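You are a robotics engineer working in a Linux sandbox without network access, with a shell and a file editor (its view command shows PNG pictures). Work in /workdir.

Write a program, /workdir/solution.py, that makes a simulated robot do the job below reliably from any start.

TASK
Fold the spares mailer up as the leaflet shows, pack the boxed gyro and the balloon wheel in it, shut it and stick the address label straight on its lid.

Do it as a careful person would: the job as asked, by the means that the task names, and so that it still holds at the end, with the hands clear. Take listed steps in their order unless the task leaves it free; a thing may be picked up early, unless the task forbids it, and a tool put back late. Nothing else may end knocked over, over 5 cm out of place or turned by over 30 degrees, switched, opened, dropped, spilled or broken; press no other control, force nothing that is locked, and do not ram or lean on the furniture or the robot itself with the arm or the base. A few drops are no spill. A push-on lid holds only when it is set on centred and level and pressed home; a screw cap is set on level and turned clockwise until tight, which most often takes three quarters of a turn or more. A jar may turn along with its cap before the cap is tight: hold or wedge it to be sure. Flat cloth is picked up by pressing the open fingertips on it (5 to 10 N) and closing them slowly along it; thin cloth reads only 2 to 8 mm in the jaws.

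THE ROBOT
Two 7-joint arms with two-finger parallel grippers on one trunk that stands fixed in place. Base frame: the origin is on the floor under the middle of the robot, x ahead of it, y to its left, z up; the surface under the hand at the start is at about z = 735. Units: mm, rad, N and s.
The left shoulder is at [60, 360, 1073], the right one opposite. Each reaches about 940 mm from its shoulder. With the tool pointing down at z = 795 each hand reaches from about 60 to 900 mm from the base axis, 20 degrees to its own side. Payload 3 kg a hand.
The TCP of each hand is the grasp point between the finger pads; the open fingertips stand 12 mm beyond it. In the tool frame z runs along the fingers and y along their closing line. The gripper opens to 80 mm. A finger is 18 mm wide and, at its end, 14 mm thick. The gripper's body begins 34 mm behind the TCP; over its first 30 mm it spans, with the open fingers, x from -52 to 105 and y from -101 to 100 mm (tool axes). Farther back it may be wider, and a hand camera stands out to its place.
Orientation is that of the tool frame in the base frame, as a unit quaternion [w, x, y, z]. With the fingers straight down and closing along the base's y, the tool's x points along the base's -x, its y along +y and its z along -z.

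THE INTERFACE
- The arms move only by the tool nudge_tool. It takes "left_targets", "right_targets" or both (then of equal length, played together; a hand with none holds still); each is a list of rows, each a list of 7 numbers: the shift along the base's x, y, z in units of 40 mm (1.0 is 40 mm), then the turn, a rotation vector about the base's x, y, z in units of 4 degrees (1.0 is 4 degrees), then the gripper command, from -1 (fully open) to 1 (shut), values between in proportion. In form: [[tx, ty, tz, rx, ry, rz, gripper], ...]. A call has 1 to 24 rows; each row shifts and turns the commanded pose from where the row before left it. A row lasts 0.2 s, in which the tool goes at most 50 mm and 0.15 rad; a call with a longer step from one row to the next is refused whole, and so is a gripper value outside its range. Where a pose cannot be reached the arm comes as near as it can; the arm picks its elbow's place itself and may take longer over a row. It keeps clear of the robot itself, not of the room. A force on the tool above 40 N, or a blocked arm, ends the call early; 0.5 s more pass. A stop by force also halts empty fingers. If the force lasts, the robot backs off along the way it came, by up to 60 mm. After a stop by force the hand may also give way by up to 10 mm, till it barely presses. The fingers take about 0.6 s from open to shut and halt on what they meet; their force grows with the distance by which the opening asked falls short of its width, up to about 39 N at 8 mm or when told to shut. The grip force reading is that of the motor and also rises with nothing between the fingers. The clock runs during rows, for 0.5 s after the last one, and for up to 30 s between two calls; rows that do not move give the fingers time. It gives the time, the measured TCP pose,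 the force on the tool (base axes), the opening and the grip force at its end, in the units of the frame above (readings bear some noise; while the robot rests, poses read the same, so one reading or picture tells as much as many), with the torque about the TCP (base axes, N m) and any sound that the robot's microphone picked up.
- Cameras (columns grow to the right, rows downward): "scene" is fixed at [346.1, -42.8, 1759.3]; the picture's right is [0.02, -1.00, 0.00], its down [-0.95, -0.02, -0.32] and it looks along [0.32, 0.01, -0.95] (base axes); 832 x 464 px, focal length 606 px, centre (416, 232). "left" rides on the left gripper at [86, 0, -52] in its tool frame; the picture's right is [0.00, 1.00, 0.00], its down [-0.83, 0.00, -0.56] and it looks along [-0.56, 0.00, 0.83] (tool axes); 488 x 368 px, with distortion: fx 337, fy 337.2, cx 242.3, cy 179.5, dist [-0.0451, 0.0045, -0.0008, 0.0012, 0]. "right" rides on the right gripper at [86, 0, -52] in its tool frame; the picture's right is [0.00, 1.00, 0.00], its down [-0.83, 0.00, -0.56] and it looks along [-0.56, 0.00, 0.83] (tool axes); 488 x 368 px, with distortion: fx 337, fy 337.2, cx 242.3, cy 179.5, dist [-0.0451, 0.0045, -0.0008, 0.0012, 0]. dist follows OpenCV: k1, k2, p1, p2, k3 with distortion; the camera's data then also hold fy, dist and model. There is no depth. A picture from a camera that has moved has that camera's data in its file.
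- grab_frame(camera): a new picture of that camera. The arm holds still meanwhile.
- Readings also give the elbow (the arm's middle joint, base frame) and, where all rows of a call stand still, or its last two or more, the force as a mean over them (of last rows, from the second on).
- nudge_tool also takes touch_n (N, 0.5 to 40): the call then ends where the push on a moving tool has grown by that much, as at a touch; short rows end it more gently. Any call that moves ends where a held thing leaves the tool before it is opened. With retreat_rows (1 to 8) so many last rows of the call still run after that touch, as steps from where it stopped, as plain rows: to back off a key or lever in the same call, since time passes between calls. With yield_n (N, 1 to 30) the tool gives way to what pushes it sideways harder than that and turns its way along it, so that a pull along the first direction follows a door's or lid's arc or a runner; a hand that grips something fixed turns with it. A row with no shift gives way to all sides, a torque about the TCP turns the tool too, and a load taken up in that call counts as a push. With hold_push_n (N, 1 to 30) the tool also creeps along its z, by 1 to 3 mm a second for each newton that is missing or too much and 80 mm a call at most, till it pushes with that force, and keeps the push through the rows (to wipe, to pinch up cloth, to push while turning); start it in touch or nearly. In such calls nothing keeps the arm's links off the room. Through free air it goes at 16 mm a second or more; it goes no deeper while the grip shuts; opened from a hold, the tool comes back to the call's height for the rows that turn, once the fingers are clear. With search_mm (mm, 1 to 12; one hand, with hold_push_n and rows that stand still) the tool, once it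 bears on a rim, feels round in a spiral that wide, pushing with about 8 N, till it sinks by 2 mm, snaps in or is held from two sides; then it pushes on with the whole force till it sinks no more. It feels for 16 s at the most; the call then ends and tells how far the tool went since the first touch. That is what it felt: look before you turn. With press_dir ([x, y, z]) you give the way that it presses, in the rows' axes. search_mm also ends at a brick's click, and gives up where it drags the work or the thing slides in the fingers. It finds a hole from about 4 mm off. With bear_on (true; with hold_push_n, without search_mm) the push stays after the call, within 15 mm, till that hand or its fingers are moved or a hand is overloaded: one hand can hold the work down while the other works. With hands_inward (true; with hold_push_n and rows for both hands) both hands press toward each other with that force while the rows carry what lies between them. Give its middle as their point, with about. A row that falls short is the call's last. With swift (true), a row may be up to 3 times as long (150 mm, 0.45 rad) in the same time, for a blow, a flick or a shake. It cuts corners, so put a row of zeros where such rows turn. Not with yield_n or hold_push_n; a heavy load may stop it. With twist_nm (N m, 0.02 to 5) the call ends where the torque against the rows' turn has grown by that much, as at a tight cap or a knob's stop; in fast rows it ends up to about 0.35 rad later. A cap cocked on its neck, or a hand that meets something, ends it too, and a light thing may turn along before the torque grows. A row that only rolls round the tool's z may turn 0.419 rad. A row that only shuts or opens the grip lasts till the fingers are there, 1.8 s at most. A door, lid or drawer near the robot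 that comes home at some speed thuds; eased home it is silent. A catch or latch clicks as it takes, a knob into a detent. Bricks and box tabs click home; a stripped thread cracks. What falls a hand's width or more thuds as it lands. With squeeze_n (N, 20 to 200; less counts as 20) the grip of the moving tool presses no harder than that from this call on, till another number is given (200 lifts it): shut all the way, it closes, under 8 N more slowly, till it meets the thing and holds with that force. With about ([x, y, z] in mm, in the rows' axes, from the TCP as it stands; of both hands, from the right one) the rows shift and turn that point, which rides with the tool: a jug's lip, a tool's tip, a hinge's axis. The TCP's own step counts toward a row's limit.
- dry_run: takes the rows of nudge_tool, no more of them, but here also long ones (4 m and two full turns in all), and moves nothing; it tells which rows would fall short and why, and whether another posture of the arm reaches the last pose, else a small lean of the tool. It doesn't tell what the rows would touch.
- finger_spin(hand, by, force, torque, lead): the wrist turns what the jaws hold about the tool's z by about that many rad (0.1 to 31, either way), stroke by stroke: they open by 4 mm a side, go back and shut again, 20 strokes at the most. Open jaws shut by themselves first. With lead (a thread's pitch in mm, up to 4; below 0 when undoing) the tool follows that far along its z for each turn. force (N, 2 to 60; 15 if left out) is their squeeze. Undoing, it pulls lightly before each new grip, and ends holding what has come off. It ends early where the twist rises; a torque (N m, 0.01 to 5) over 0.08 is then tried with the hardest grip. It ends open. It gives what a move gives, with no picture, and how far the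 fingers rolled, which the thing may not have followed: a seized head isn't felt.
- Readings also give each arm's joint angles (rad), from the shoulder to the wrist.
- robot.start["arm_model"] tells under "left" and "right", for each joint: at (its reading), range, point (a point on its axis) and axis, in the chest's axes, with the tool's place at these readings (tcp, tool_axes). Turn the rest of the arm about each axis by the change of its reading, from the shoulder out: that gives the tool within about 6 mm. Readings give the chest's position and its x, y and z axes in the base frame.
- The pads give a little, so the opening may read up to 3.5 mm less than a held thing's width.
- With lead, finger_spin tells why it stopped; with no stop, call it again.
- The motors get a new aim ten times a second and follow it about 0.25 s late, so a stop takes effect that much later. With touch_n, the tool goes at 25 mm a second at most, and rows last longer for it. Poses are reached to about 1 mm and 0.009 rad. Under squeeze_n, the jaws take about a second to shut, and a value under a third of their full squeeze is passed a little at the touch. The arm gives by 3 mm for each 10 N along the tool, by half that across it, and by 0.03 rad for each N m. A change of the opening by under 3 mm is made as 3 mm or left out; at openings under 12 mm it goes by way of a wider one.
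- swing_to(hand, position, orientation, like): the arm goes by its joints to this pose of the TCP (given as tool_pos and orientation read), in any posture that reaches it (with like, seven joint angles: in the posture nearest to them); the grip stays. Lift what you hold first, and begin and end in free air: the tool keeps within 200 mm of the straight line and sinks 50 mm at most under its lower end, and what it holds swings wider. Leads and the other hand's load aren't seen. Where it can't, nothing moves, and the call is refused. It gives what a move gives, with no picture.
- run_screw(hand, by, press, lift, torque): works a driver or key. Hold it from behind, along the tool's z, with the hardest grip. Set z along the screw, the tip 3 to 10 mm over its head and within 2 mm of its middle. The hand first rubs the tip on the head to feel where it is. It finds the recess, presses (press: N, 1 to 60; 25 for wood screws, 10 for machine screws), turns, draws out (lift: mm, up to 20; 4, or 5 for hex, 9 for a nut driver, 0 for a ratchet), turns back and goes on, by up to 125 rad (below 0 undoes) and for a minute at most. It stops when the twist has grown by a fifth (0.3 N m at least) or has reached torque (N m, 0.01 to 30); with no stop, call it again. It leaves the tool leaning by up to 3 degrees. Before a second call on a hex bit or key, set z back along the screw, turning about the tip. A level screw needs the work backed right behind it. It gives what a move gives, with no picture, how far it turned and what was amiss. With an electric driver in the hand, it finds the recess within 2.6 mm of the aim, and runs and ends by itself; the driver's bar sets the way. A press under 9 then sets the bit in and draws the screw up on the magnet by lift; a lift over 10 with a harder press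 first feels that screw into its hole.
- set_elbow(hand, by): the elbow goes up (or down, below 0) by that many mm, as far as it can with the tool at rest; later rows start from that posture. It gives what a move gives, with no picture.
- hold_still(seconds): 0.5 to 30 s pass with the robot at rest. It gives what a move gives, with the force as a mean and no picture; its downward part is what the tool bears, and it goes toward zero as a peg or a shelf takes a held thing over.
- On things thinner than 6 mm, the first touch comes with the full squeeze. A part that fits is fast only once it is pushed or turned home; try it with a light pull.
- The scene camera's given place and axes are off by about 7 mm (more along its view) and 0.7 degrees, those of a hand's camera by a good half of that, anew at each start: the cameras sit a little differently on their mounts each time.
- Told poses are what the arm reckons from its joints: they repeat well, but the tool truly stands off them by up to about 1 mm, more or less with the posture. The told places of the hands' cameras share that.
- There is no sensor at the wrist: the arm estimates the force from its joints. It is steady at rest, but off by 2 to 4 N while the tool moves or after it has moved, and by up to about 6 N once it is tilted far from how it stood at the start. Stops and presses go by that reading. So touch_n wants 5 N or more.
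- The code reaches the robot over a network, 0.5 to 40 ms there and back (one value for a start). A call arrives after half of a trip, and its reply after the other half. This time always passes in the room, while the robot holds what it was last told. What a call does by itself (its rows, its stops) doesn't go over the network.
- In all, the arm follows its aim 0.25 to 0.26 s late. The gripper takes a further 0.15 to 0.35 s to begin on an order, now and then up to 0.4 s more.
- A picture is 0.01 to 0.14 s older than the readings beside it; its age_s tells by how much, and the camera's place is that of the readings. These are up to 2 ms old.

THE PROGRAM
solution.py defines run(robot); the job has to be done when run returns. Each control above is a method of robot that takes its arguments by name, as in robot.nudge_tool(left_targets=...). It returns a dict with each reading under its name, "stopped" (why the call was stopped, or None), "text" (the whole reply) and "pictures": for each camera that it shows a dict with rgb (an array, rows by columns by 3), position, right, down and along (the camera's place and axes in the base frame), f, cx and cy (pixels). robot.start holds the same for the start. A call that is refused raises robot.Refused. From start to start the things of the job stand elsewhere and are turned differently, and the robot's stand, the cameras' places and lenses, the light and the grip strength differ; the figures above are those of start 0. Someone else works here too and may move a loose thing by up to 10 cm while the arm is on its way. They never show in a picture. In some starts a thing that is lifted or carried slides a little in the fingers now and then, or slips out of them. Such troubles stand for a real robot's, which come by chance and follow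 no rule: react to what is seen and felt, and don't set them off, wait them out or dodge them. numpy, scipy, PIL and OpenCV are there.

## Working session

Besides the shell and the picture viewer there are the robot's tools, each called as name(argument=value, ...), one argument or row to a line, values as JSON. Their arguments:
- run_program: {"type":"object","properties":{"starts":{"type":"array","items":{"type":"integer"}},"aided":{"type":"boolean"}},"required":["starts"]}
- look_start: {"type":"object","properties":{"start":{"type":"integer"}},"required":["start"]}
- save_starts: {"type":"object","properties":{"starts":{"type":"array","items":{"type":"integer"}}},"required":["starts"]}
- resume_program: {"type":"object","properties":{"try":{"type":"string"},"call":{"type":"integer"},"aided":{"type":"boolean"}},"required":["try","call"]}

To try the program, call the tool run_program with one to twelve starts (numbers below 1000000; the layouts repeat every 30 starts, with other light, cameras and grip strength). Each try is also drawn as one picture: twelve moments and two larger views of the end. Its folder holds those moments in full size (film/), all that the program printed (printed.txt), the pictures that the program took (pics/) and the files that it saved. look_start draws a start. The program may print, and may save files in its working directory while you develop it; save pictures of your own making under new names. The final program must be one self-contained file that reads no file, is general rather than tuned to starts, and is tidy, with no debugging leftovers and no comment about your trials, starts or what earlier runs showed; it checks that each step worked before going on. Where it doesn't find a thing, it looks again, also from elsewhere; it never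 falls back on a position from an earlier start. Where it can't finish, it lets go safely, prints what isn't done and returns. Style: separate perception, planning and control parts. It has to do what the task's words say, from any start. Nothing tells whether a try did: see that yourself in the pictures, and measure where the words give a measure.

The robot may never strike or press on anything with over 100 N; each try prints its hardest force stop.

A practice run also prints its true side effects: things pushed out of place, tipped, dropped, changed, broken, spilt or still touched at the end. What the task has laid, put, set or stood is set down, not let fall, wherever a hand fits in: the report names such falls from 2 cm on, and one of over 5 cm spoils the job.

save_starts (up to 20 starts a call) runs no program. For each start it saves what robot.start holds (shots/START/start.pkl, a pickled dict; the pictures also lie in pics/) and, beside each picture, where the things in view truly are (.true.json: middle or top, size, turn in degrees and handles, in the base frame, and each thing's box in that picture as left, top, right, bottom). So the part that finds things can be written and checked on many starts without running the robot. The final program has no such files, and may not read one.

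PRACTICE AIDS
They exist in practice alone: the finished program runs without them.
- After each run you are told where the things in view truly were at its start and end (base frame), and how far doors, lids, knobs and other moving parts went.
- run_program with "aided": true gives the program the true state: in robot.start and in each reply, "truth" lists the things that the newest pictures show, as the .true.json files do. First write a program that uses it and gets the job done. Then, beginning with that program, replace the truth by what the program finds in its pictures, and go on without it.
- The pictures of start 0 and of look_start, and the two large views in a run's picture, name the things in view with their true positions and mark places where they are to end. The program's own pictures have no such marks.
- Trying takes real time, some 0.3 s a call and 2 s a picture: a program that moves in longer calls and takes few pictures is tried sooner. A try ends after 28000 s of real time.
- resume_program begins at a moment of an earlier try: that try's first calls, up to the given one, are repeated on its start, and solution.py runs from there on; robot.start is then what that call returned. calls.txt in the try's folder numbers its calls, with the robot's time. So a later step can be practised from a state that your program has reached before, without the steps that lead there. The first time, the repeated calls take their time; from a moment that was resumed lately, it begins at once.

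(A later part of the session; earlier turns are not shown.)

```bash
cd /workdir; cat src/e_plan.py
```

```text
# ------------------------------------------------------------------ planning

DOWN = np.diag([-1.0, 1.0, -1.0])
OPEN, SHUT = 80.0, 0.0
PALM = 34.0
ELBOW_LOW, ELBOW_OUT, ELBOW_MIDWAY, ELBOW_UP, ELBOW_IN = 80, 60, 38, 18, -5


class Plan:
    """Poses of one hand in a frame, mirrored so that v counts toward the hand's own side."""

    def __init__(self, frame, hand):
        self.frame, self.hand, self.side = frame, hand, SIDE[hand]

    def at(self, u, v, z, opening, spin=0, back=0, out=0, point=(0, 0, 12)):
        """The pose that puts a point of the tool at u, v, z.

        From pointing down with its camera toward the robot, the hand spins its camera to its own
        side, then leans away from the robot (back) and to its own side (out).
        """
        side = self.side
        axes = self.frame.axes @ rot_x(-side * out) @ rot_y(back) @ rot_z(-side * spin) @ DOWN
        offset = axes @ (point[0], side * point[1], point[2])
        return Pose(self.frame.point((u, side * v, z)) - offset, axes, opening)

    def shifted(self, pose, u, v, z):
        return pose._replace(position=pose.position + self.frame.axes @ (u, self.side * v, z))


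class LookPlan(Plan):
    """Places for a hand's camera."""

    def overviews(self):
        return [self.at(-10, 190, 380, OPEN, back=15), self.at(90, 150, 380, OPEN, back=15),
                self.at(10, 200, 330, OPEN, back=10, out=-20), self.at(-50, 170, 300, OPEN, back=20)]

    def calibration(self):
        return [self.at(70, 190, 260, OPEN, 90, out=-15), self.corner(),
                self.at(-10, 140, 260, OPEN, back=15)]

    def side_views(self):
        return [self.at(60, 320, 280, OPEN, back=10), self.at(130, 330, 330, OPEN, back=10, out=-15),
                self.at(-30, 230, 330, OPEN, back=5), self.at(60, 280, 300, OPEN, 90)]

    def aloft(self):
        return self.at(0, 230, 270, OPEN, 40)

    def overhead(self):
        return self.at(0, 20, 230, OPEN, 40)

    def corner(self):
        return self.at(-20, 190, 170, OPEN, 40)

    def beside(self):
        return self.at(10, 210, 190, OPEN, 90)

    def across(self):
        return self.at(0, 135, 190, OPEN, 90)

    def above(self):
        return self.at(-20, 0, 170, OPEN, back=8)

    def above_aslant(self):
        return self.at(-15, 25, 185, OPEN, 35, 8)

    def behind(self):
        return self.at(90, 70, 200, OPEN, 150)

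    def behind_aslant(self):
        return self.at(60, 100, 190, OPEN, 120)


class PushPlan(Plan):
    """Sliding the flat blank with shut fingertips against its edges."""

    def _tip(self, edge, gap, z):
        return self.at(edge * (66 + gap), 185, z, SHUT, spin=-90)

    def edge_toward(self, goal):
        """1 if this side has to be pushed on its rear edge to reach the goal, -1 for its front edge."""
        return 1 if goal.local(self.frame.point((0, self.side * 185, 0)))[0] > -3 else -1

    def hover(self, goal):
        return Leg(self._tip(self.edge_toward(goal), 8, 120), self._tip(self.edge_toward(goal), 8, 50))

    def lengthwise(self, goal):
        edge, end = self.edge_toward(goal), PushPlan(goal, self.hand)
        return [Leg(self._tip(edge, 8, 4), step=15),
                Leg(self._tip(edge, 8, -1.5), self._tip(edge, 0, -1.5), step=GENTLE),
                Leg(end._tip(edge, 0, -1.5), step=5), Leg(end._tip(edge, 5, 0), end._tip(edge, 5, 120))]

    def inward(self, distance, station):
        """Push on the side wall's end or, if the hand would come near the feeder there, on the front ear."""
        near = max(station.local(self.frame.point((u, self.side * v, 0)))[0] for u, v in ((0, 345), (27, 260)))
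        u, touch = (-25, 237) if near < 74 else (-80, 162)

        def tip(v, z):
            return self.at(u, touch + v, z, SHUT)
        return [Leg(tip(9, 120), tip(9, 4)), Leg(tip(9, -1.5), tip(-3, -1.5), step=GENTLE),
                Leg(tip(-distance, -1.5), step=5), Leg(tip(5 - distance, 0), tip(5 - distance, 120))]


class BackWallPlan(Plan):
    """Creasing the back wall: one hand works from the front and one from the rear."""

    def _pin(self, z):
        return self.at(101, 60, z, SHUT, 180, 25, 10, (7, -10, 12))

    def to_pin(self):
        return Leg(self.at(90, 150, 120, SHUT, 60), self._pin(60), self._pin(6))

    def pin(self):
        return Leg(self._pin(-6), step=GENTLE)

    def unpin(self):
        return Leg(self.at(110, 70, 40, SHUT, 180, 15, 10), self.at(150, 120, 200, SHUT, 180),
                   self.at(205, 160, 205, OPEN, 165))

    def to_front_edge(self):
        return Leg(self.at(-105, 90, 120, SHUT, 15), self.at(-140, 75, 30, SHUT, 15, -8, -12),
                   self.at(-140, 75, -15, SHUT, 15, -14, -12))

    def _under_base(self, angle):
        v, out = np.interp(angle, (45, 90), (75, 84)), np.interp(angle, (20, 60, 100), (-12, 14, 26))
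        radius, u, along = (170.5, 56.5, -10) if angle < 66 else (148, 55, 12)
        return self.at(u - radius * cos(angle), v, radius * sin(angle), SHUT, 15, -24, out, (-9, 9, along))

    def lift_base(self):
        return [Leg(self.shifted(self._under_base(0), -10, 0, -7), *map(self._under_base, (0, 2, 4, 7, 10, 14, 20)),
                    step=8),
                Leg(*map(self._under_base, range(30, 81, 10))), Leg(*map(self._under_base, (90, 103)))]

    def lower_base(self):
        return Leg(*map(self._under_base, (90, 80, 70, 60, 50, 45)))

    def _over_base(self, u, z):
        return self.at(u, 40, z, SHUT, back=-5)

    def around_base(self):
        return Leg(self.at(-97, 65, 97, SHUT, 10, -15), self._over_base(-108, 172), self._over_base(-40, 175))

    def tip_base_down(self):
        """Laying the base flat again raises the back wall and the lid."""
        arc = [self._over_base(56.5 - 150 * cos(a), 150 * sin(a) + 4) for a in (60, 50, 40, 30, 20, 10, 3)]
        return [Leg(*arc, step=20), self.off_base()]

    def _on_base(self, z):
        return self.at(-48, 0, z, OPEN, back=-20, point=(7, 0, 12))

    def to_base(self):
        return Leg(self._on_base(40), self._on_base(6))

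    def hold_base(self):
        return Leg(self._on_base(-6), step=GENTLE)

    def off_base(self):
        return Leg(self.at(-70, 20, 50, OPEN, back=-15), self.at(-70, 150, 170, OPEN, 40))

    def _behind(self, u, z, back, spin=180, v=99, out=10):
        return self.at(u, v, z, OPEN, spin, back, out, (-9, 46, 12))

    def _on_wall(self, angle):
        return self._behind(56.5 + 46 * cos(angle) + 1.5 * sin(angle), 46 * sin(angle) - 1.5 * cos(angle),
                            25, 180, np.interp(angle, (100, 125), (99, 78)),
                            np.interp(angle, (105, 135), (10, 2)))

    def around_lid(self):
        return Leg(self.at(205, 200, 240, OPEN, 160))

    def to_rear(self):
        return Leg(self._behind(228, 170, 0, 160, 105), self._behind(228, 40, 0, 160, 105))

    def overfold(self):
        return [Leg(self._behind(195, 35, 5, 170), self._behind(150, 35, 18), self._behind(100, 42, 25),
                    self._on_wall(80), self._on_wall(90), step=22),
                Leg(*map(self._on_wall, (100, 110, 120, 135)), step=6),
                Leg(*map(self._on_wall, (145, 150, 155, 160)), step=2.5)]

    def overfold_to(self, angle):
        return Leg(self._on_wall(angle), step=GENTLE)

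    def release(self):
        return [Leg(*map(self._on_wall, (135, 125, 110, 95)), step=12),
                Leg(self._behind(110, 50, 20), self._behind(160, 80, 10), step=20),
                Leg(self.at(185, 170, 260, OPEN, 180), self.at(70, 220, 240, OPEN, 90))]


class FrontWallPlan(Plan):
    """Raising the front wall, and holding the box by it."""

    GRIP_AT = {"left": 80, "right": 68}

    def _on_base(self, z):
        return self.at(-10, 85, z, OPEN, -12)

    def to_base(self):
        return Leg(self.at(-10, 150, 220, OPEN, -12), self._on_base(100), self._on_base(5))

    def hold_base(self):
        return Leg(self._on_base(-6), step=GENTLE)

    def off_base(self):
        return Leg(self.at(-10, 120, 90, OPEN, -12), self.at(-30, 170, 130, OPEN, 40))

    def _at_edge(self, angle):
        return self.at(-56.5 - 57.5 * cos(angle), self.GRIP_AT[self.hand], 57.5 * sin(angle), 44, 90, -24,
                       np.interp(angle, (45, 70), (-8, 0)), (0, -22, 0))

    def to_edge(self, angle):
        above = self.at(-110, self.GRIP_AT[self.hand], 45 + angle, 44, 90, -12, -8)
        return Leg(self.at(-100, 80, 120, 44, 90), above, self.shifted(self._at_edge(angle), -8, 0, 20))

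    def astride(self, opening, z=30.0):
        return self.at(-56.5 + 0.03 * z, self.GRIP_AT[self.hand], z, opening, 90, 2)

    def raise_wall(self, angle):
        """Lift the wall by its edge from this angle on; the box gives way a little to the rear."""
        angles = [angle] + [a for a in (5, 10, 20, 30, 45, 60, 75) if a > angle]
        return [Leg(self.shifted(self._at_edge(angle), -6, 0, 0), step=15),
                Leg(*map(self._at_edge, angles), self.shifted(self.astride(44), 4, 0, 0), step=8),
                Leg(*(self.shifted(self.astride(opening), 4, 0, 0) for opening in (30, 16, 7)))]

    def take(self):
        return [Leg(self.at(-60, 140, 110, 40, 90), self.astride(40, 80), self.astride(40)),
                Leg(self.astride(SHUT))]

    def slide(self):
        return [Leg(self.astride(SHUT, 30.5), step=10), Leg(self.astride(SHUT, 28), step=GENTLE)]

    def let_go(self):
        return [Leg(self.astride(40, 28)), Leg(self.astride(40, 90), self.at(-50, 190, 130, OPEN, 90))]


class SideWallPlan(Plan):
    """Folding in the two ears of one side, then rolling its wall over them into the slots."""

    EAR_OVERFOLD = 158

    def _hook(self, u, v, opening=OPEN, raised=0):
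        return self.at(u, v, np.interp(u, (30, 97), (22, 30)), opening, 90,
                       np.interp(u, (50, 97), (0, -11)), 30, (0, opening / 2, 12 + raised))

    def _back_ear(self, angle, z=None):
        z = np.interp(angle, (100, 125, 150), (35, 22, 12)) if z is None else z
        along = np.interp(angle, (70, 95), (0, 12))
        return self.at(58 - 42 * sin(angle) + 1.5 * cos(angle), 95 + 42 * cos(angle) + 1.5 * sin(angle),
                       z + 0.85 * (12 - along), OPEN, 0, np.interp(angle, (20, 90), (-30, -22)), 0,
                       (np.interp(angle, (80, 100), (9, -9)), -53, along))

    def _front_ear(self, angle):
        return self.at(-56.5 + 35 * sin(angle) - 1.5 * cos(angle), 95 + 35 * cos(angle) + 1.5 * sin(angle),
                       25, OPEN, 0, np.interp(angle, (70, 110), (-8, 4)), 0,
                       (np.interp(angle, (80, 100), (-9, 9)), -53, 12))

    def hook_back_ear(self):
        """Creasing the back wall has bent its ears backward; a finger pulls one forward again."""
        hooked = self._hook(55, 137, 50)
        return [Leg(self._hook(97, 150, raised=70), self._hook(97, 138), step=30),
                Leg(self._hook(55, 137), hooked, hooked, hooked, self._hook(20, 134, 50), step=15),
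                Leg(self._hook(35, 137, 50), self._hook(40, 150, 50, 45), self.at(10, 215, 70, OPEN, 10, 5),
                    step=30)]

    def back_ear(self):
        """The legs that fold the back ear far over, and those that leave it."""
        start = self._back_ear(8)
        fold = [Leg(self.shifted(start, -25, 40, 25), self.shifted(start, 0, 25, 0), start, step=30),
                Leg(*map(self._back_ear, (25, 40, 55, 70, 80, 90, 100)), step=20),
                Leg(*map(self._back_ear, np.linspace(100, self.EAR_OVERFOLD, 6)[1:]), step=8)]
        arc = [self._back_ear(angle, 12) for angle in (140, 125, 110, 95)]
        return fold, [Leg(*arc, self.shifted(arc[-1], -5, 25, 0), step=12),
                      Leg(self.shifted(self._back_ear(70), -10, 40, 10))]

    def front_ear(self):
        start = self._front_ear(0)
        fold = [Leg(self.shifted(start, 40, 35, 55)),
                Leg(self.shifted(start, 20, 35, 0), self.shifted(start, -8, 35, 0),
                    self.shifted(start, -8, 0, 0), step=30),
                Leg(*map(self._front_ear, np.linspace(0, self.EAR_OVERFOLD, 13)), step=20)]
        arc = [self._front_ear(angle) for angle in (140, 125, 110, 95, 80, 70)]
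        return fold, [Leg(*arc, self.shifted(arc[-1], 10, 30, 10), step=20)]

    def away_from(self, pose):
        return Leg(self.shifted(pose, -10, 5, 60), self.shifted(pose, -20, 70, 90), step=15)

    def right_back_wall(self):
        """Dragging the top of the back ear forward stands the back wall fully upright."""
        def tip(u, z):
            return self.at(u, 93, z, SHUT, back=-15, point=(9, 0, 12))
        return [Leg(tip(34, 80), tip(39, 64)), Leg(tip(38, 56.5), tip(26, 51.5), tip(22, 51.5), step=2),
                Leg(tip(21, 62), step=4), Leg(tip(0, 85))]

    def _finger(self, v, z, out, opening=SHUT, face=13):
        """The inner finger's tip at v, z: its outer face, or with face=0 its pad."""
        return self.at(0, v, z, opening, out=out, point=(0, -opening / 2 - face, 12))

    def raise_wall(self):
        """Lift the wall by its end, stand it up and turn its inner half in over the ears."""
        curl = [(216.5, 3, 0), (215, 10, 8), (212.5, 19, 16), (207, 29, 22), (200, 36, 25), (178, 38, 25),
                (170, 52, 25)]
        arc = [self._finger(95 + 46 * cos(a), 61 + 46 * sin(a), 25, np.interp(a, (130, 165), (OPEN, 60)))
               for a in (105, 120, 135, 150, 165)]
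        return [Leg(self._finger(227, 60, 0), self._finger(227, 4, 0)),
                Leg(self._finger(227, -2, 0), self._finger(217, -2, 0), step=GENTLE),
                Leg(*(self._finger(*place) for place in curl), step=5),
                Leg(self._finger(158, 70, 25), self._finger(140, 86, 25), self._finger(120, 97, 25), step=10),
                Leg(self._finger(120, 97, 25, OPEN), self._finger(97, 103, 25, OPEN), step=8),
                Leg(*arc, step=10)]

    def gather_wall(self):
        """The outer finger stands a wall up again that has sprung open; the inner one passes over it."""
        def outer_finger(v, z, out):
            return self.at(0, v, z, 30 + out, out=out, point=(0, 15 + out / 2, 12))
        return [Leg(outer_finger(185, 100, 40), outer_finger(185, 38, 50)),
                Leg(*(outer_finger(101, 37, out) for out in (50, 45, 40, 35, 30)), step=8)]

    def _astride(self, z, opening, v=94.5):
        return self.at(0, v, z, opening)

    def pinch_wall(self):
        """The inner finger rolls the inner half down against the ears."""
        return [Leg(self._finger(50, 59, 25, 55, 0), step=10),
                Leg(self._finger(53, 38, 20, 49.5, 0), self._finger(68, 24, 8, 32, 0), step=5),
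                Leg(self._astride(24, 22, 90), step=2),
                Leg(self._astride(24, SHUT, 93), self._astride(24, SHUT))]

    def palm_at(self, pose):
        """The palm's v and z."""
        _, v, z = self.frame.local(pose.position + pose.axes @ (0, 0, -PALM))
        return self.side * v, z

    def sweep_tabs(self, v):
        """With the palm on the wall's top, one finger sweeps the tabs over their slots."""
        def palm(z, out):
            return self.at(0, v, z, 36, out=out, point=(0, -13, -PALM))
        return [Leg(palm(68, 15), step=10),
                Leg(palm(54, 15), palm(50, 0), palm(49, -8), step=GENTLE, turn=1.5),
                Leg(palm(49, -20), step=GENTLE, turn=0.8), Leg(palm(50, -1), step=GENTLE, turn=3)]

    def leave_wall(self):
        return Leg(self._astride(25, 36), self._astride(90, 60))


class PackPlan(Plan):
    """Carrying a thing from the board into the box; the frame is the box's."""

    def __init__(self, frame, hand, shape, state):
        super().__init__(frame, hand)
        self.thing = Plan(Frame.on_board(state["x"], state["y"]), hand)
        self.u, self.v, _ = self.frame.local(self.thing.frame.origin) * (1, self.side, 1)
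        if shape is GYRO:
            self.spin = (110 - state["yaw"]) % 180 - 20
        else:
            self.spin = 0 if self.v > 220 else 90

    def over_thing(self, z, opening=OPEN):
        return self.thing.at(0, 0, z, opening, self.spin)

    def hover(self):
        return Leg(self.over_thing(150), self.over_thing(60))

    def descend(self):
        return Leg(self.over_thing(25), self.over_thing(4), step=12)

    def carry(self, v):
        """Low over the board and wide of the lid's wing, then up and over the wall."""
        lifted = self.over_thing(30, SHUT)
        return Leg(lifted, self.shifted(lifted, 0, max(265 - self.v, 0), 0), self.at(-5, 265, 30, SHUT),
                   self.at(-5, 215, 78, SHUT), self.at(2, v, 78, SHUT), self.at(2, v, 35, SHUT), step=30)

    def set_down(self, v):
        return Leg(self.at(2, v, 15.5, SHUT), step=4)


class LidPlan(Plan):
    """Creasing the wings and the tuck flap, and shutting the lid.

    rise is the lid's angle above its shut place.
    """

    UPRIGHT = 95
    TUCKED = 112

    def __init__(self, frame, hand):
        super().__init__(frame, hand)
        self.lid = Plan(frame.moved((HALF_BASE, 0, WALL), rot_y(self.UPRIGHT - 90)), hand)

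    def _flap(self, rise, opening, above=0):
        return self.at(HALF_BASE - LID * cos(rise), 40, WALL + LID * sin(rise) + 22 + above, opening, 90)

    def over_flap(self, rise):
        return Leg(self.at(30, 170, 260, OPEN, 90), self._flap(rise, OPEN, 50))

    def pinch_flap(self, rise):
        return [Leg(self._flap(rise, OPEN), step=20), Leg(self._flap(rise, SHUT))]

    def stand_lid(self, rise):
        return Leg(*(self._flap(a, SHUT) for a in np.linspace(rise, self.UPRIGHT, 4)[1:]), step=8)

    def leave_flap(self):
        return [Leg(self._flap(self.UPRIGHT, 60)),
                Leg(self._flap(self.UPRIGHT, 60, 50), self.at(70, 170, 235, 66, 90, out=20))]

    def _wing(self, angle, beside=0, behind=0):
        radius = np.interp(angle, (0, 45, 80, 100, 170), (35, 35, 44, 33, 30))
        ahead = radius * sin(angle) - 1.5 * cos(angle) - behind
        opening = 66 if angle <= 100 else 2 * ahead - 3
        return self.lid.at(-ahead, 87 + radius * cos(angle) + 1.5 * sin(angle) + beside,
                           np.interp(angle, (30, 110), (72, 56)), opening, 90, 0,
                           np.interp(angle, (20, 110), (48, 66)),
                           (-9, -opening / 2 - np.interp(angle, (80, 100), (14, 0)), 12))

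    def beside_wing(self):
        return Leg(self.at(30, 230, 170, 66, 80, out=20), self._wing(0, 65, 22))

    def fold_wing(self):
        return [Leg(self._wing(0, 45, 22), self._wing(0, 0, 22), step=30),
                Leg(*map(self._wing, (0, 15, 30, 45, 60, 80, 100)), step=14),
                Leg(*map(self._wing, range(110, 161, 10)), step=8)]

    def pinch_wing(self, lower=0):
        return self.lid.at(-1.5, 57, 56 - lower, SHUT, 90, 0, 66, (-9, 0, 12))

    def leave_wing(self):
        return [Leg(*map(self._wing, (160, 145, 130, 115, 100)), self._wing(100, 25), step=8),
                Leg(self._wing(100, 70))]

    @staticmethod
    def _on_flap(rise, tuck, radius):
        """The flap's crease, and a point on the flap's outer face, as u and z."""
        crease = np.array([HALF_BASE - LID * cos(rise), WALL + LID * sin(rise)])
        slope = rise - tuck
        return crease, crease + [1.5 * sin(slope) - radius * cos(slope), 1.5 * cos(slope) + radius * sin(slope)]

    def _tuck(self, tuck):
        u, z = self._on_flap(self.UPRIGHT, tuck, 35)[1]
        face = np.interp(self.UPRIGHT - tuck, (-10, 10), (0, 14))
        return self.at(u, 25, z, 70, 90, point=(0, -35 - face, 12))

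    def _straddle(self, rise, tuck, radius, back, slack=0):
        """One fingertip on the flap and the other on the lid, which holds the crease between them."""
        crease, (u, z) = self._on_flap(rise, tuck, radius)
        normal = np.array([sin(rise), cos(rise)])
        opening = ((crease - (u, z)) @ normal + 1.5) / (normal @ (cos(back), -sin(back))) + slack
        return self.at(u, 25, z, opening, 90, back, point=(0, -opening / 2, 12))

    def to_flap(self):
        return Leg(self.at(75, 150, 240, 70, 90, out=15), self.shifted(self._tuck(0), 15, 40, 45))

    def fold_flap(self):
        return [Leg(self.shifted(self._tuck(0), 15, 0, 0)),
                Leg(*map(self._tuck, (0, 20, 40, 60, 75, 90, 105, self.TUCKED)), step=12),
                Leg(*(self._straddle(self.UPRIGHT, self.TUCKED, 35, 0, slack)
                      for slack in (30, 22, 14, 6, 2)), step=6)]

    def _on_side_wall(self, depth):
        return self.at(0, 99.5 - 0.27 * depth, 59.5 - depth, 70, 90, out=38, point=(-2, 0, 12))

    def hold_side_wall(self):
        return [Leg(self.at(0, 170, 130, 70, 90, out=38), self._on_side_wall(-35), self._on_side_wall(-8),
                    step=25), Leg(self._on_side_wall(9), step=GENTLE)]

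    def leave_side_wall(self):
        return Leg(self._on_side_wall(-40), step=10)

    def guide_flap_in(self):
        stages = [(85, 110, 35, -2), (65, 110, 35, -10), (47, 112, 35, -18), (40, 114, 35, -20),
                  (34, 116, 34, -21), (29, 116, 33, -22), (25, 116, 30, -22), (21, 114, 27, -22)]
        return [Leg(self._straddle(*stage), step=8) for stage in stages]

    def _on_lid(self, rise, back=-5, opening=76):
        radius = np.interp(rise, (5, 20), (76, 72))
        return self.at(HALF_BASE - radius * cos(rise) + 1.5 * sin(rise), 25,
                       WALL + radius * sin(rise) + 1.5 * cos(rise), opening, 90, back, 0, (0, opening / 2, 12))

    def push_lid_home(self):
        """The rear fingertip stays on the lid while the front one lets the flap go and moves over the wall."""
        stages = [(20, -19, 44), (18.5, -16, 49), (17, -14, 54), (15, -12, 60), (12.5, -10, 66), (10, -7, 71)]
        return [Leg(*(self._on_lid(*stage) for stage in stages), self._on_lid(5), step=2),
                Leg(*map(self._on_lid, (0, -3)), step=GENTLE)]

    def leave_lid(self):
        return Leg(self._on_lid(10), self._on_lid(30), step=8)


class LabelPlan(Plan):
    """Peeling the label off its feeder (in the label's frame) and laying it on the lid (in the box's).

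    held tells how the label has slid and turned between the fingers, which the hand makes up for.
    """

    PLACE = 20
    LID_TOP = 60
    LAID = 58
    OVER_LID = (-10, PLACE, 150)
    HELD_TRUE = {"along": 0.0, "across": 0.0, "turn": 0.0, "droop": 6.0}

    def __init__(self, frame, hand, held=HELD_TRUE):
        super().__init__(frame, hand)
        self.held = held

    def tips(self, u, v, z):
        """The frame between the fingertips, with x along the label and z across its face."""
        slanted = self.frame.moved((u, self.side * v, z), rot_y(45) @ rot_z(-self.held["turn"]))
        return slanted.moved((-self.held["along"], -self.held["across"], 0))

    def _pinch(self, u, v, z, opening):
        return Plan(self.tips(u, v, z), self.hand).at(0, 0, 0, opening, 90, -90)

    def hover(self):
        return Leg(self.at(-20, 20, 200, 40, 90))

    def approach(self):
        return Leg(self.at(-60, 30, 190, 40, 90, -15), self._pinch(-85, 0, 130, 40),
                   self._pinch(-65, 0, LABEL_Z + 4, 40))

    def reach(self):
        return Leg(self._pinch(-45, 0, LABEL_Z + 5, 40), self._pinch(-27, 0, LABEL_Z + 7, 40), step=8)

    def grasp(self):
        return Leg(self._pinch(-27, 0, LABEL_Z + 12, SHUT))

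    def peel(self):
        arc = [self._pinch(s - 21 - (s + 10) * cos(52), 0, LABEL_Z + (s + 10) * sin(52), SHUT)
               for s in (15, 30, 45, 60, 72)]
        return [Leg(*arc, step=4), Leg(self._pinch(-20, 0, 170, SHUT), step=10)]

    def over_lid(self):
        return Leg(self._pinch(*self.OVER_LID, SHUT), step=20)

    def _laying(self, laid, opening=SHUT):
        free = HeldLabel.OVERHANG - laid
        return self._pinch(45 - laid - free * cos(47), self.PLACE, self.LID_TOP + free * sin(47), opening)

    def lay(self):
        return [Leg(self._pinch(-4, self.PLACE, self.LID_TOP + 70, SHUT), step=20),
                Leg(self._pinch(-4, self.PLACE, self.LID_TOP + 59, SHUT), step=3),
                Leg(*map(self._laying, (10, 20, 30, 40, 50, self.LAID)), step=3)]

    def release(self):
        end = self._laying(self.LAID, 12)
        return [Leg(self.shifted(end, 4, 0, 4)),
                Leg(self.shifted(end, -3, 0, 3), self.shifted(end, -22, 0, 3), step=2),
                Leg(self.shifted(end, -40, 0, 8), step=3), Leg(self.at(-60, 50, 130, 12, 90, -30), step=13)]

    def withdraw(self):
        return Leg(self.at(-30, 150, 190, OPEN, 90, -15), self.at(0, 230, 220, OPEN, 90))

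    def _on_label(self, depth):
        spot = Plan(self.frame.moved((21, 12 - self.PLACE, self.LID_TOP), rot_z(-45)), self.hand)
        return spot.at(0, -0.3 * depth, -depth, SHUT, 90, out=45, point=(9, 0, 12))

    def hold_down(self):
        spot = self._on_label(0)
        return [Leg(self.shifted(spot, 50, 60, 90), self.shifted(spot, 15, 15, 25), self._on_label(-6), step=25),
                Leg(self._on_label(7), step=GENTLE)]

    def lift_off(self):
        spot = self._on_label(0)
        return Leg(self.shifted(spot, 15, 15, 25), self.shifted(spot, 30, 150, 100), step=25)

    def dab(self, u):
        """Both fingertips press one stretch of the label on; the frame is the laid label's."""
        def tips(height):
            return self.at(u, 0, self.LID_TOP + height, 30)
        return [Leg(tips(15), tips(3), step=15), Leg(tips(-5), step=GENTLE), Leg(tips(15), step=10)]
```

```bash
cd /workdir; cat src/d_control.py; cat src/a_base.py
```

```text
# ------------------------------------------------------------------- control

class Slipped(Trouble):
    """What a hand carried has left its fingers."""


class Blocked(Trouble):
    """A move ended early because the hand met something."""


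class Pose(NamedTuple):
    position: np.ndarray
    axes: np.ndarray
    opening: float


class Leg:
    """Poses to pass in one motion, by at most step mm and turn degrees in a row of 0.2 s."""

    def __init__(self, *poses, step=45.0, turn=8.0):
        self.poses, self.step, self.turn = poses, step, turn

    def rows_between(self, a, b):
        turn = math.degrees(Rotation.from_matrix(b.axes @ a.axes.T).magnitude())
        shift = np.linalg.norm(b.position - a.position)
        return max(1, math.ceil(shift / self.step), math.ceil(turn / self.turn))


GENTLE = 1.7
STIFFNESS = 3.0


def between(a, b, count):
    turning = Slerp([0, 1], Rotation.from_matrix([a.axes, b.axes]))
    return [Pose(a.position + (b.position - a.position) * share, turning(share).as_matrix(), b.opening)
            for share in np.arange(1, count + 1) / count]


class Linkage:
    """One arm's joints. Its swivel is how far the elbow is turned outward from straight up."""

    def __init__(self, start, hand):
        self.model, self.side = start["arm_model"][hand], SIDE[hand]
        self.chest = Frame(start["chest position"], np.array(start["chest axes"]).T)

    def forward(self, joints):
        """The tool's frame, the swivel and the elbow's place at these joint angles."""
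        model, link, points = self.model, self.chest, []
        for point, axis, change in zip(np.array(model["point"]), np.array(model["axis"]),
                                       np.subtract(joints, model["at"])):
            points.append(link.point(point))
            link = link.hinged(point, Rotation.from_rotvec(axis * change).as_matrix())
        to_elbow, to_wrist = points[3] - points[1], points[5] - points[1]
        to_wrist /= np.linalg.norm(to_wrist)
        left = np.cross((0, 0, 1), to_wrist)
        swivel = math.atan2(self.side * to_elbow @ left, to_elbow @ np.cross(to_wrist, left))
        return link.moved(model["tcp"], np.array(model["tool_axes"]).T), math.degrees(swivel), points[3]

    def posture(self, pose, swivel):
        """The joint angles that reach a pose with this swivel."""
        def errors(joints):
            tool, reached, _ = self.forward(joints)
            return [*(tool.origin - pose.position) / 300, math.radians(reached - swivel),
                    *Rotation.from_matrix(tool.axes @ pose.axes.T).as_rotvec()]

        low, high = np.array(self.model["range"]).T
        low[[1, 5]] = 0
        seeds = [(-swivel / 80, 0.7, swivel / 50, 2.1, -swivel / 50, 0.8, roll) for roll in (1.0, -0.5, -2.0)]
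        return min((least_squares(errors, seed, bounds=(low, high), max_nfev=40) for seed in seeds),
                   key=lambda result: result.cost).x


class Arms:
    """Moves the hands through poses and keeps track of where each one is told to be."""

    ROWS_IN_A_CALL = 24
    JOLTS = 2

    def __init__(self, robot):
        self.robot, self.reading = robot, robot.start
        self.aim = {hand: self.reached(hand) for hand in HANDS}
        self.linkages = {hand: Linkage(robot.start, hand) for hand in HANDS}

    def reached(self, hand):
        w, x, y, z = self.reading[f"{hand}_orientation"]
        return Pose(np.array(self.reading[f"{hand}_tool_pos"], float),
                    Rotation.from_quat([x, y, z, w]).as_matrix(), self.width(hand))

    def width(self, hand):
        return float(self.reading[f"{hand}_gripper_width"])

    def force(self, hand):
        return float(np.linalg.norm(self.reading[f"{hand}_wrist_force"]))

    def swivel(self, hand):
        return self.linkages[hand].forward(self.reading[f"{hand}_joint angles"])[1]

    def wait(self, seconds):
        self._call(self.robot.hold_still, seconds=seconds)

    def shoot(self, camera):
        return self.robot.grab_frame(camera=camera)["pictures"][camera]

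    def move(self, hand, *legs, **options):
        for leg in legs:
            self.move_both({hand: leg}, **options)

    def move_both(self, legs, carrying=False, **options):
        """Run one leg for each hand named; they pass their poses at the same moments.

        Card meets a finger with a jolt now and then, which stops the arm. A slow leg then goes on gently.
        """
        paths, count = self._paths(legs), self.ROWS_IN_A_CALL
        jolts_left = self.JOLTS if all(leg.step <= 15 for leg in legs.values()) else 0
        while any(paths.values()):
            why = self._play({hand: path[:count] for hand, path in paths.items()}, options)
            if not why:
                paths = {hand: path[count:] for hand, path in paths.items()}
                continue
            if "left the tool" in why:
                if carrying:
                    raise Slipped("it slipped out of the fingers")
            elif "touch_n" in options and "blocked" not in why:
                return
            elif "force" in why and jolts_left:
                jolts_left -= 1
            else:
                raise Blocked(why.split(";")[0])
            row = re.search(r"row (\d+)", why)
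            done = int(row.group(1)) - 1 if row else count
            paths = {hand: path[min(done, len(path) - 1):] for hand, path in paths.items()}
            eased = self._paths({hand: Leg(*path[:2], step=GENTLE) for hand, path in paths.items()})
            paths = {hand: eased[hand] + path[2:] for hand, path in paths.items()}

    def grip(self, hand, opening, **options):
        self.move(hand, Leg(self.aim[hand]._replace(opening=opening)), **options)

    def lift(self, hand, height):
        pose = self.aim[hand]
        self.move(hand, Leg(pose._replace(position=np.maximum(pose.position, (-np.inf, -np.inf, height))), step=20))

    def turn_elbow(self, hand, swivel):
        """With the tool at rest, raise or lower an elbow that is already turned outward."""
        linkage = self.linkages[hand]
        _, now, elbow = linkage.forward(self.reading[f"{hand}_joint angles"])
        _, _, wanted = linkage.forward(linkage.posture(self.aim[hand], swivel))
        if now > 5 and abs(swivel - now) > 6:
            self._call(self.robot.set_elbow, hand=hand, by=float(wanted[2] - elbow[2]))
            self._settle(hand)

    def bear_down(self, hand, force):
        """Lower or ease a hand that rests on the work until it presses with about this force."""
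        for _ in range(5):
            missing = force - self.reading[f"{hand}_wrist_force"][2]
            if abs(missing) < 3:
                return
            pose, sink = self.aim[hand], np.clip(missing / STIFFNESS, -6, 4)
            self.move(hand, Leg(pose._replace(position=pose.position - (0, 0, sink)), step=GENTLE))

    def swing(self, hand, pose, swivel):
        """Go to a pose in free air by the joints."""
        posture = self.linkages[hand].posture(pose, swivel).tolist()
        x, y, z, w = Rotation.from_matrix(pose.axes).as_quat().tolist()
        self._call(self.robot.swing_to, hand=hand, position=pose.position.tolist(),
                   orientation=[w, x, y, z], like=posture)
        self._settle(hand)

    def _settle(self, hand):
        self._take_over(hand)
        if self.reading["stopped"]:
            raise Trouble(f"the {hand} arm {self.reading['stopped'].split(';')[0]}")

    def _call(self, control, **arguments):
        try:
            self.reading = control(**arguments)
        except self.robot.Refused as refusal:
            raise Trouble(f"a move was refused: {refusal}") from refusal

    def _take_over(self, hand):
        self.aim[hand] = self.reached(hand)._replace(opening=self.aim[hand].opening)

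    def _rows(self, hand, poses):
        rows = []
        for a, b in zip([self.aim[hand]] + poses, poses):
            turn = np.degrees(Rotation.from_matrix(b.axes @ a.axes.T).as_rotvec())
            rows.append([*((b.position - a.position) / 40).tolist(), *(turn / 4).tolist(),
                         float(np.clip(1 - b.opening / 40, -1, 1))])
        return rows

    def _paths(self, legs):
        """The pose of each row, for each hand."""
        paths = {hand: [self.aim[hand]] for hand in legs}
        for poses in zip(*(leg.poses for leg in legs.values())):
            targets = dict(zip(legs, poses))
            count = max(legs[hand].rows_between(paths[hand][-1], targets[hand]) for hand in legs)
            for hand, path in paths.items():
                path += between(path[-1], targets[hand], count)
        return {hand: path[1:] for hand, path in paths.items()}

    def _play(self, paths, options):
        """Make one call; returns why it was stopped, or None."""
        rows = {f"{hand}_targets": self._rows(hand, poses) for hand, poses in paths.items()}
        self._call(self.robot.nudge_tool, **rows, **options)
        self.aim.update({hand: poses[-1] for hand, poses in paths.items()})
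        why = self.reading["stopped"]
        if why:
            resting = {hand: self.aim[hand] for hand in HANDS if hand not in paths}
            for hand in HANDS:
                self._take_over(hand)
            self._resume_holding(resting)
        else:
            self._check_arrival(paths)
        return why

    def _resume_holding(self, resting):
        """A stop relaxes both arms, so a hand that was holding the work down has to press again."""
        for hand, pose in resting.items():
            if np.linalg.norm(pose.position - self.aim[hand].position) > 1.5:
                self.move(hand, Leg(pose, step=GENTLE))

    def _check_arrival(self, hands):
        for hand in hands:
            if np.linalg.norm(self.reached(hand).position - self.aim[hand].position) > 28:
                self._take_over(hand)
                raise Trouble(f"the {hand} hand fell short of its pose")
"""Fold the spares mailer, pack the gyro and the wheel, shut it and stick the label on.

Parts: geometry (what the things look like), perception (where they are), control (how the
arms move), planning (where the hands go) and the job (the steps and their checks).
Lengths are in mm and angles in degrees. A mailer's frame has u ahead, v to the left and z up
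from the middle of its base panel.
"""
import math
import re
from contextlib import suppress
from typing import NamedTuple

import cv2
import numpy as np
from scipy.optimize import least_squares
from scipy.spatial.transform import Rotation, Slerp

HANDS = ("left", "right")
SIDE = {"left": 1, "right": -1}
OTHER = {"left": "right", "right": "left"}


class Trouble(Exception):
    """A step did not work."""


# ------------------------------------------------------------------ geometry

BOARD_Z = 747.0
CARD = 3.0
CARD_Z = BOARD_Z + CARD / 2
HALF_BASE = 56.5
WALL = 57.5
LID = 110.0
LABEL_Z = 822.0 - CARD_Z


def sin(degrees):
    return math.sin(math.radians(degrees))


def cos(degrees):
    return math.cos(math.radians(degrees))


def rot_x(degrees):
    c, s = cos(degrees), sin(degrees)
    return np.array([[1, 0, 0], [0, c, -s], [0, s, c]])


def rot_y(degrees):
    c, s = cos(degrees), sin(degrees)
    return np.array([[c, 0, s], [0, 1, 0], [-s, 0, c]])


def rot_z(degrees):
    c, s = cos(degrees), sin(degrees)
    return np.array([[c, -s, 0], [s, c, 0], [0, 0, 1]])


class Frame:
    """An origin and axes in the base frame."""

    def __init__(self, origin, axes):
        self.origin = np.asarray(origin, float)
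        self.axes = axes

    @classmethod
    def on_board(cls, x, y, yaw=0.0, z=0.0):
        return cls((x, y, CARD_Z + z), rot_z(yaw))

    @classmethod
    def of(cls, state):
        return cls.on_board(state["x"], state["y"], state["yaw"], state.get("z", 0.0))

    def state(self):
        return {"x": self.origin[0], "y": self.origin[1],
                "yaw": math.degrees(math.atan2(self.axes[1, 0], self.axes[0, 0]))}

    def point(self, local):
        return self.origin + np.asarray(local, float) @ self.axes.T

    def local(self, point):
        return (np.asarray(point, float) - self.origin) @ self.axes

    def moved(self, offset, turn=np.eye(3)):
        return Frame(self.point(offset), self.axes @ turn)

    def hinged(self, pivot, turn):
        return self.moved(pivot - turn @ pivot, turn)


class Slab:
    """A convex outline with a thickness, and points spread along its edges."""

    def __init__(self, outline, low, high, spacing=5.0, blind=()):
        corners = np.array(outline, float)
        if cv2.contourArea(corners.astype(np.float32), True) < 0:
            corners = corners[::-1]
        self.corners, self.high = corners, high
        normals, offsets, points, tangents = [(0, 0, 1), (0, 0, -1)], [high, -low], [], []
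        for a, b in zip(corners, np.roll(corners, -1, 0)):
            length = np.linalg.norm(b - a)
            along = (b - a) / length
            normals.append((along[1], -along[0], 0))
            offsets.append(along[1] * a[0] - along[0] * a[1])
            count = max(1, round(length / spacing))
            for k in range(count):
                u, v = a + (b - a) * (k + 0.5) / count
                if not any(u0 < abs(u) < u1 and v0 < abs(v) < v1 for u0, u1, v0, v1 in blind):
                    points += [(u, v, low), (u, v, high)]
                    tangents += [(*along, 0)] * 2
            if high - low > 2 * spacing:
                heights = np.arange(low + spacing / 2, high, spacing)
                points += [(*a, z) for z in heights]
                tangents += [(0, 0, 1)] * len(heights)
        self.normals, self.offsets = np.array(normals, float), np.array(offsets, float)
        self.points, self.tangents = np.array(points, float), np.array(tangents, float)

    def crossed(self, eye, rays, length=np.inf):
        """Which rays from the eye (all in the slab's own frame) meet it within so many times their length."""
        slope = rays @ self.normals.T
        reach = (self.offsets - self.normals @ eye) / np.where(np.abs(slope) < 1e-12, 1e-12, slope)
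        enter = np.where(slope < 0, reach, 0).max(1)
        return enter < np.where(slope >= 0, reach, length).min(1, initial=length)


class Solid:
    """A rigid thing on the board: one slab, placed by x, y and yaw."""

    def __init__(self, name, outline, low, high, colour, turns, spacing=4.0):
        self.name, self.colour, self.turns = name, colour, turns
        self.slabs = {"body": Slab(outline, low, high, spacing)}

    def frames(self, state):
        return {"body": Frame.of(state)}


class Mailer:
    """The die-cut blank: panels that turn about their creases by the angles of a state."""

    name, colour, turns = "mailer", "card", range(-45, 46, 3)

    def __init__(self):
        def both(half):
            return half + [(u, -v) for u, v in half[::-1]]

        outlines = {
            "base": both([(-56.5, 98), (56.5, 98)]),
            "front": both([(-56.5, 95), (-114, 95)]),
            "back": both([(56.5, 95), (114, 95)]),
            "lid": both([(114, 88), (225, 88)]),
            "tuck": both([(224, 83), (260, 83), (272, 77), (278, 62)]),
        }
        self.creases = {"front": ("base", "u", -56.5), "back": ("base", "u", 56.5),
                        "lid": ("back", "u", 114), "tuck": ("lid", "u", 224)}
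        ear = [(59.5, 95), (59.5, 145), (63, 148.6), (96.5, 148.6), (110.4, 124.6), (112.4, 95)]
        wing = [(118, 87), (121, 100.5), (131, 113), (146, 125.6), (164.5, 136.5), (200.3, 136.5), (218.7, 87)]
        flaps = {
            "front ear": ("front", 95, [(-u, v) for u, v in ear]),
            "back ear": ("back", 95, ear),
            "outer": ("base", 98, [(-58, 98), (58, 98), (58, 158), (-58, 158)]),
            "top": ("{} outer", 156.5, [(-54, 156.5), (54, 156.5), (54, 163.5), (-54, 163.5)]),
            "inner": ("{} top", 163.5, [(-54, 163.5), (54, 163.5), (50.7, 220.4), (-50.7, 220.4)]),
            "wing": ("lid", 87, wing),
        }
        for hand, side in SIDE.items():
            for name, (parent, v_crease, outline) in flaps.items():
                outlines[f"{hand} {name}"] = [(u, side * v) for u, v in outline]
                self.creases[f"{hand} {name}"] = (parent.format(hand), "v", side * v_crease)
        notch_and_tabs = [(105, 120, -1, 14), (15, 45, 215, 225)]
        self.slabs = {name: Slab(outline, -CARD / 2, CARD / 2, blind=notch_and_tabs)
                      for name, outline in outlines.items()}

    def frames(self, state):
        frames = {"base": Frame.of(state)}
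        for name, (parent, across, at) in self.creases.items():
            angle = math.copysign(1, at) * state.get(name, 0.0)
            if across == "u":
                frames[name] = frames[parent].hinged(np.array([at, 0, 0]), rot_y(-angle))
            else:
                frames[name] = frames[parent].hinged(np.array([0, at, 0]), rot_x(angle))
        return frames


class HeldLabel:
    """The label as it hangs from the fingertips: slid and turned between them, and drooping."""

    name, colour = "address label", "white"
    OVERHANG = 78

    def __init__(self, tips):
        self.tips, self.slabs = tips, LABEL.slabs

    def frames(self, state):
        held = self.tips.moved((state["along"], state["across"], 0), rot_z(state["turn"]))
        return {"body": held.moved((0, 0, 0), rot_y(state["droop"])).moved((self.OVERHANG - 45, 0, 0))}


def rectangle(length, width):
    return [(a * length / 2, b * width / 2) for a, b in ((1, 1), (-1, 1), (-1, -1), (1, -1))]


def circle(radius):
    return [(radius * cos(a), radius * sin(a)) for a in range(0, 360, 15)]


MAILER = Mailer()
BOARD = Solid("board", rectangle(394, 894), -1.6, -1.5, "dark", range(-8, 9, 2), 12.0)
GYRO = Solid("boxed gyro", rectangle(45, 75), -1.5, 15.5, "blue", range(-90, 90, 10))
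WHEEL = Solid("balloon wheel", circle(12.5), 14.9, 15.0, "yellow", [0])
LABEL = Solid("address label", rectangle(90, 66), -0.1, 0.0, "white", range(-30, 31, 5))
```

```bash
cd /workdir; cat dev/lg.sh; cat dev/t33.py; cat build.py; ls runs | tail -30
```

```text
#!/bin/bash
# lg.sh RUN from-pattern [n lines]
grep -A${3:-60} -m1 "$2" /workdir/runs/$1/log.txt | grep -v "^[0-9]* t[0-9]* [a-z_]*:[0-9]* w [-0-9,]* y[-0-9]* t[0-9]*   |" | sed 's/gyro\[[^]]*\]//; s/wheel\[[^]]*\]//; s/  */ /g; s/lock_side_wall/lsw/; s/the commanded po.*//' | cut -c1-${4:-170}
import pickle,sys,numpy as np
from scipy.spatial.transform import Rotation
for r,a,b in (('072_start7',69,73),('072_start14',71,75),('067_start12',71,75),('067_start9',71,75),('067_start1',73,77),('063_start0',69,73)):
    D=pickle.load(open(f'/workdir/runs/{r}/dev.pkl','rb')); print(r)
    for c in D['calls']:
        if a<=c['n']<=b: print('  ',c['n'],np.round(c['right_tool_pos'],1),'w',c['right_gripper_width'],'ff',c['right_finger_force'],c['right_wrist_force'],c['right_moment'],len(c['args'].get('right_targets',[])))
# usage: build.py final | dev [stop step] | resume RUNDIR step [stop step]
import sys,glob,pickle,base64
a=sys.argv[1:]; s=''.join(open(f).read() for f in sorted(glob.glob('/workdir/src/*.py')))
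if a[0]!='final':
    s+=open('/workdir/dev/hooks.py').read(); stop=None; res='None'
    if a[0]=='resume':
        d=glob.glob('/workdir/runs/'+a[1]+'/**/dev.pkl',recursive=True)[0]; S=pickle.load(open(d,'rb'))['states']; k=[n for n in S if a[2] in n][0]
        res='pickle.loads(base64.b64decode(%r))'%base64.b64encode(S[k]); print('resume',k,'call',pickle.loads(S[k])['n']); stop=a[3] if len(a)>3 else None
    elif len(a)>1: stop=a[1]
    s+='_STOP=%r\n_RESUME=%s\n'%(stop,res)
compile(s,'solution.py','exec'); open('/workdir/solution.py','w').write(s)
065_start22
065_start3
066_start1
066_start19
066_start33
066_start52
067_start1
067_start12
067_start26
067_start28
067_start33
067_start52
067_start7
067_start9
068_start26
069_start26
070_start26
071_start26
072_start10
072_start11
072_start12
072_start13
072_start14
072_start2
072_start26
072_start4
072_start5
072_start6
072_start7
072_start8
```

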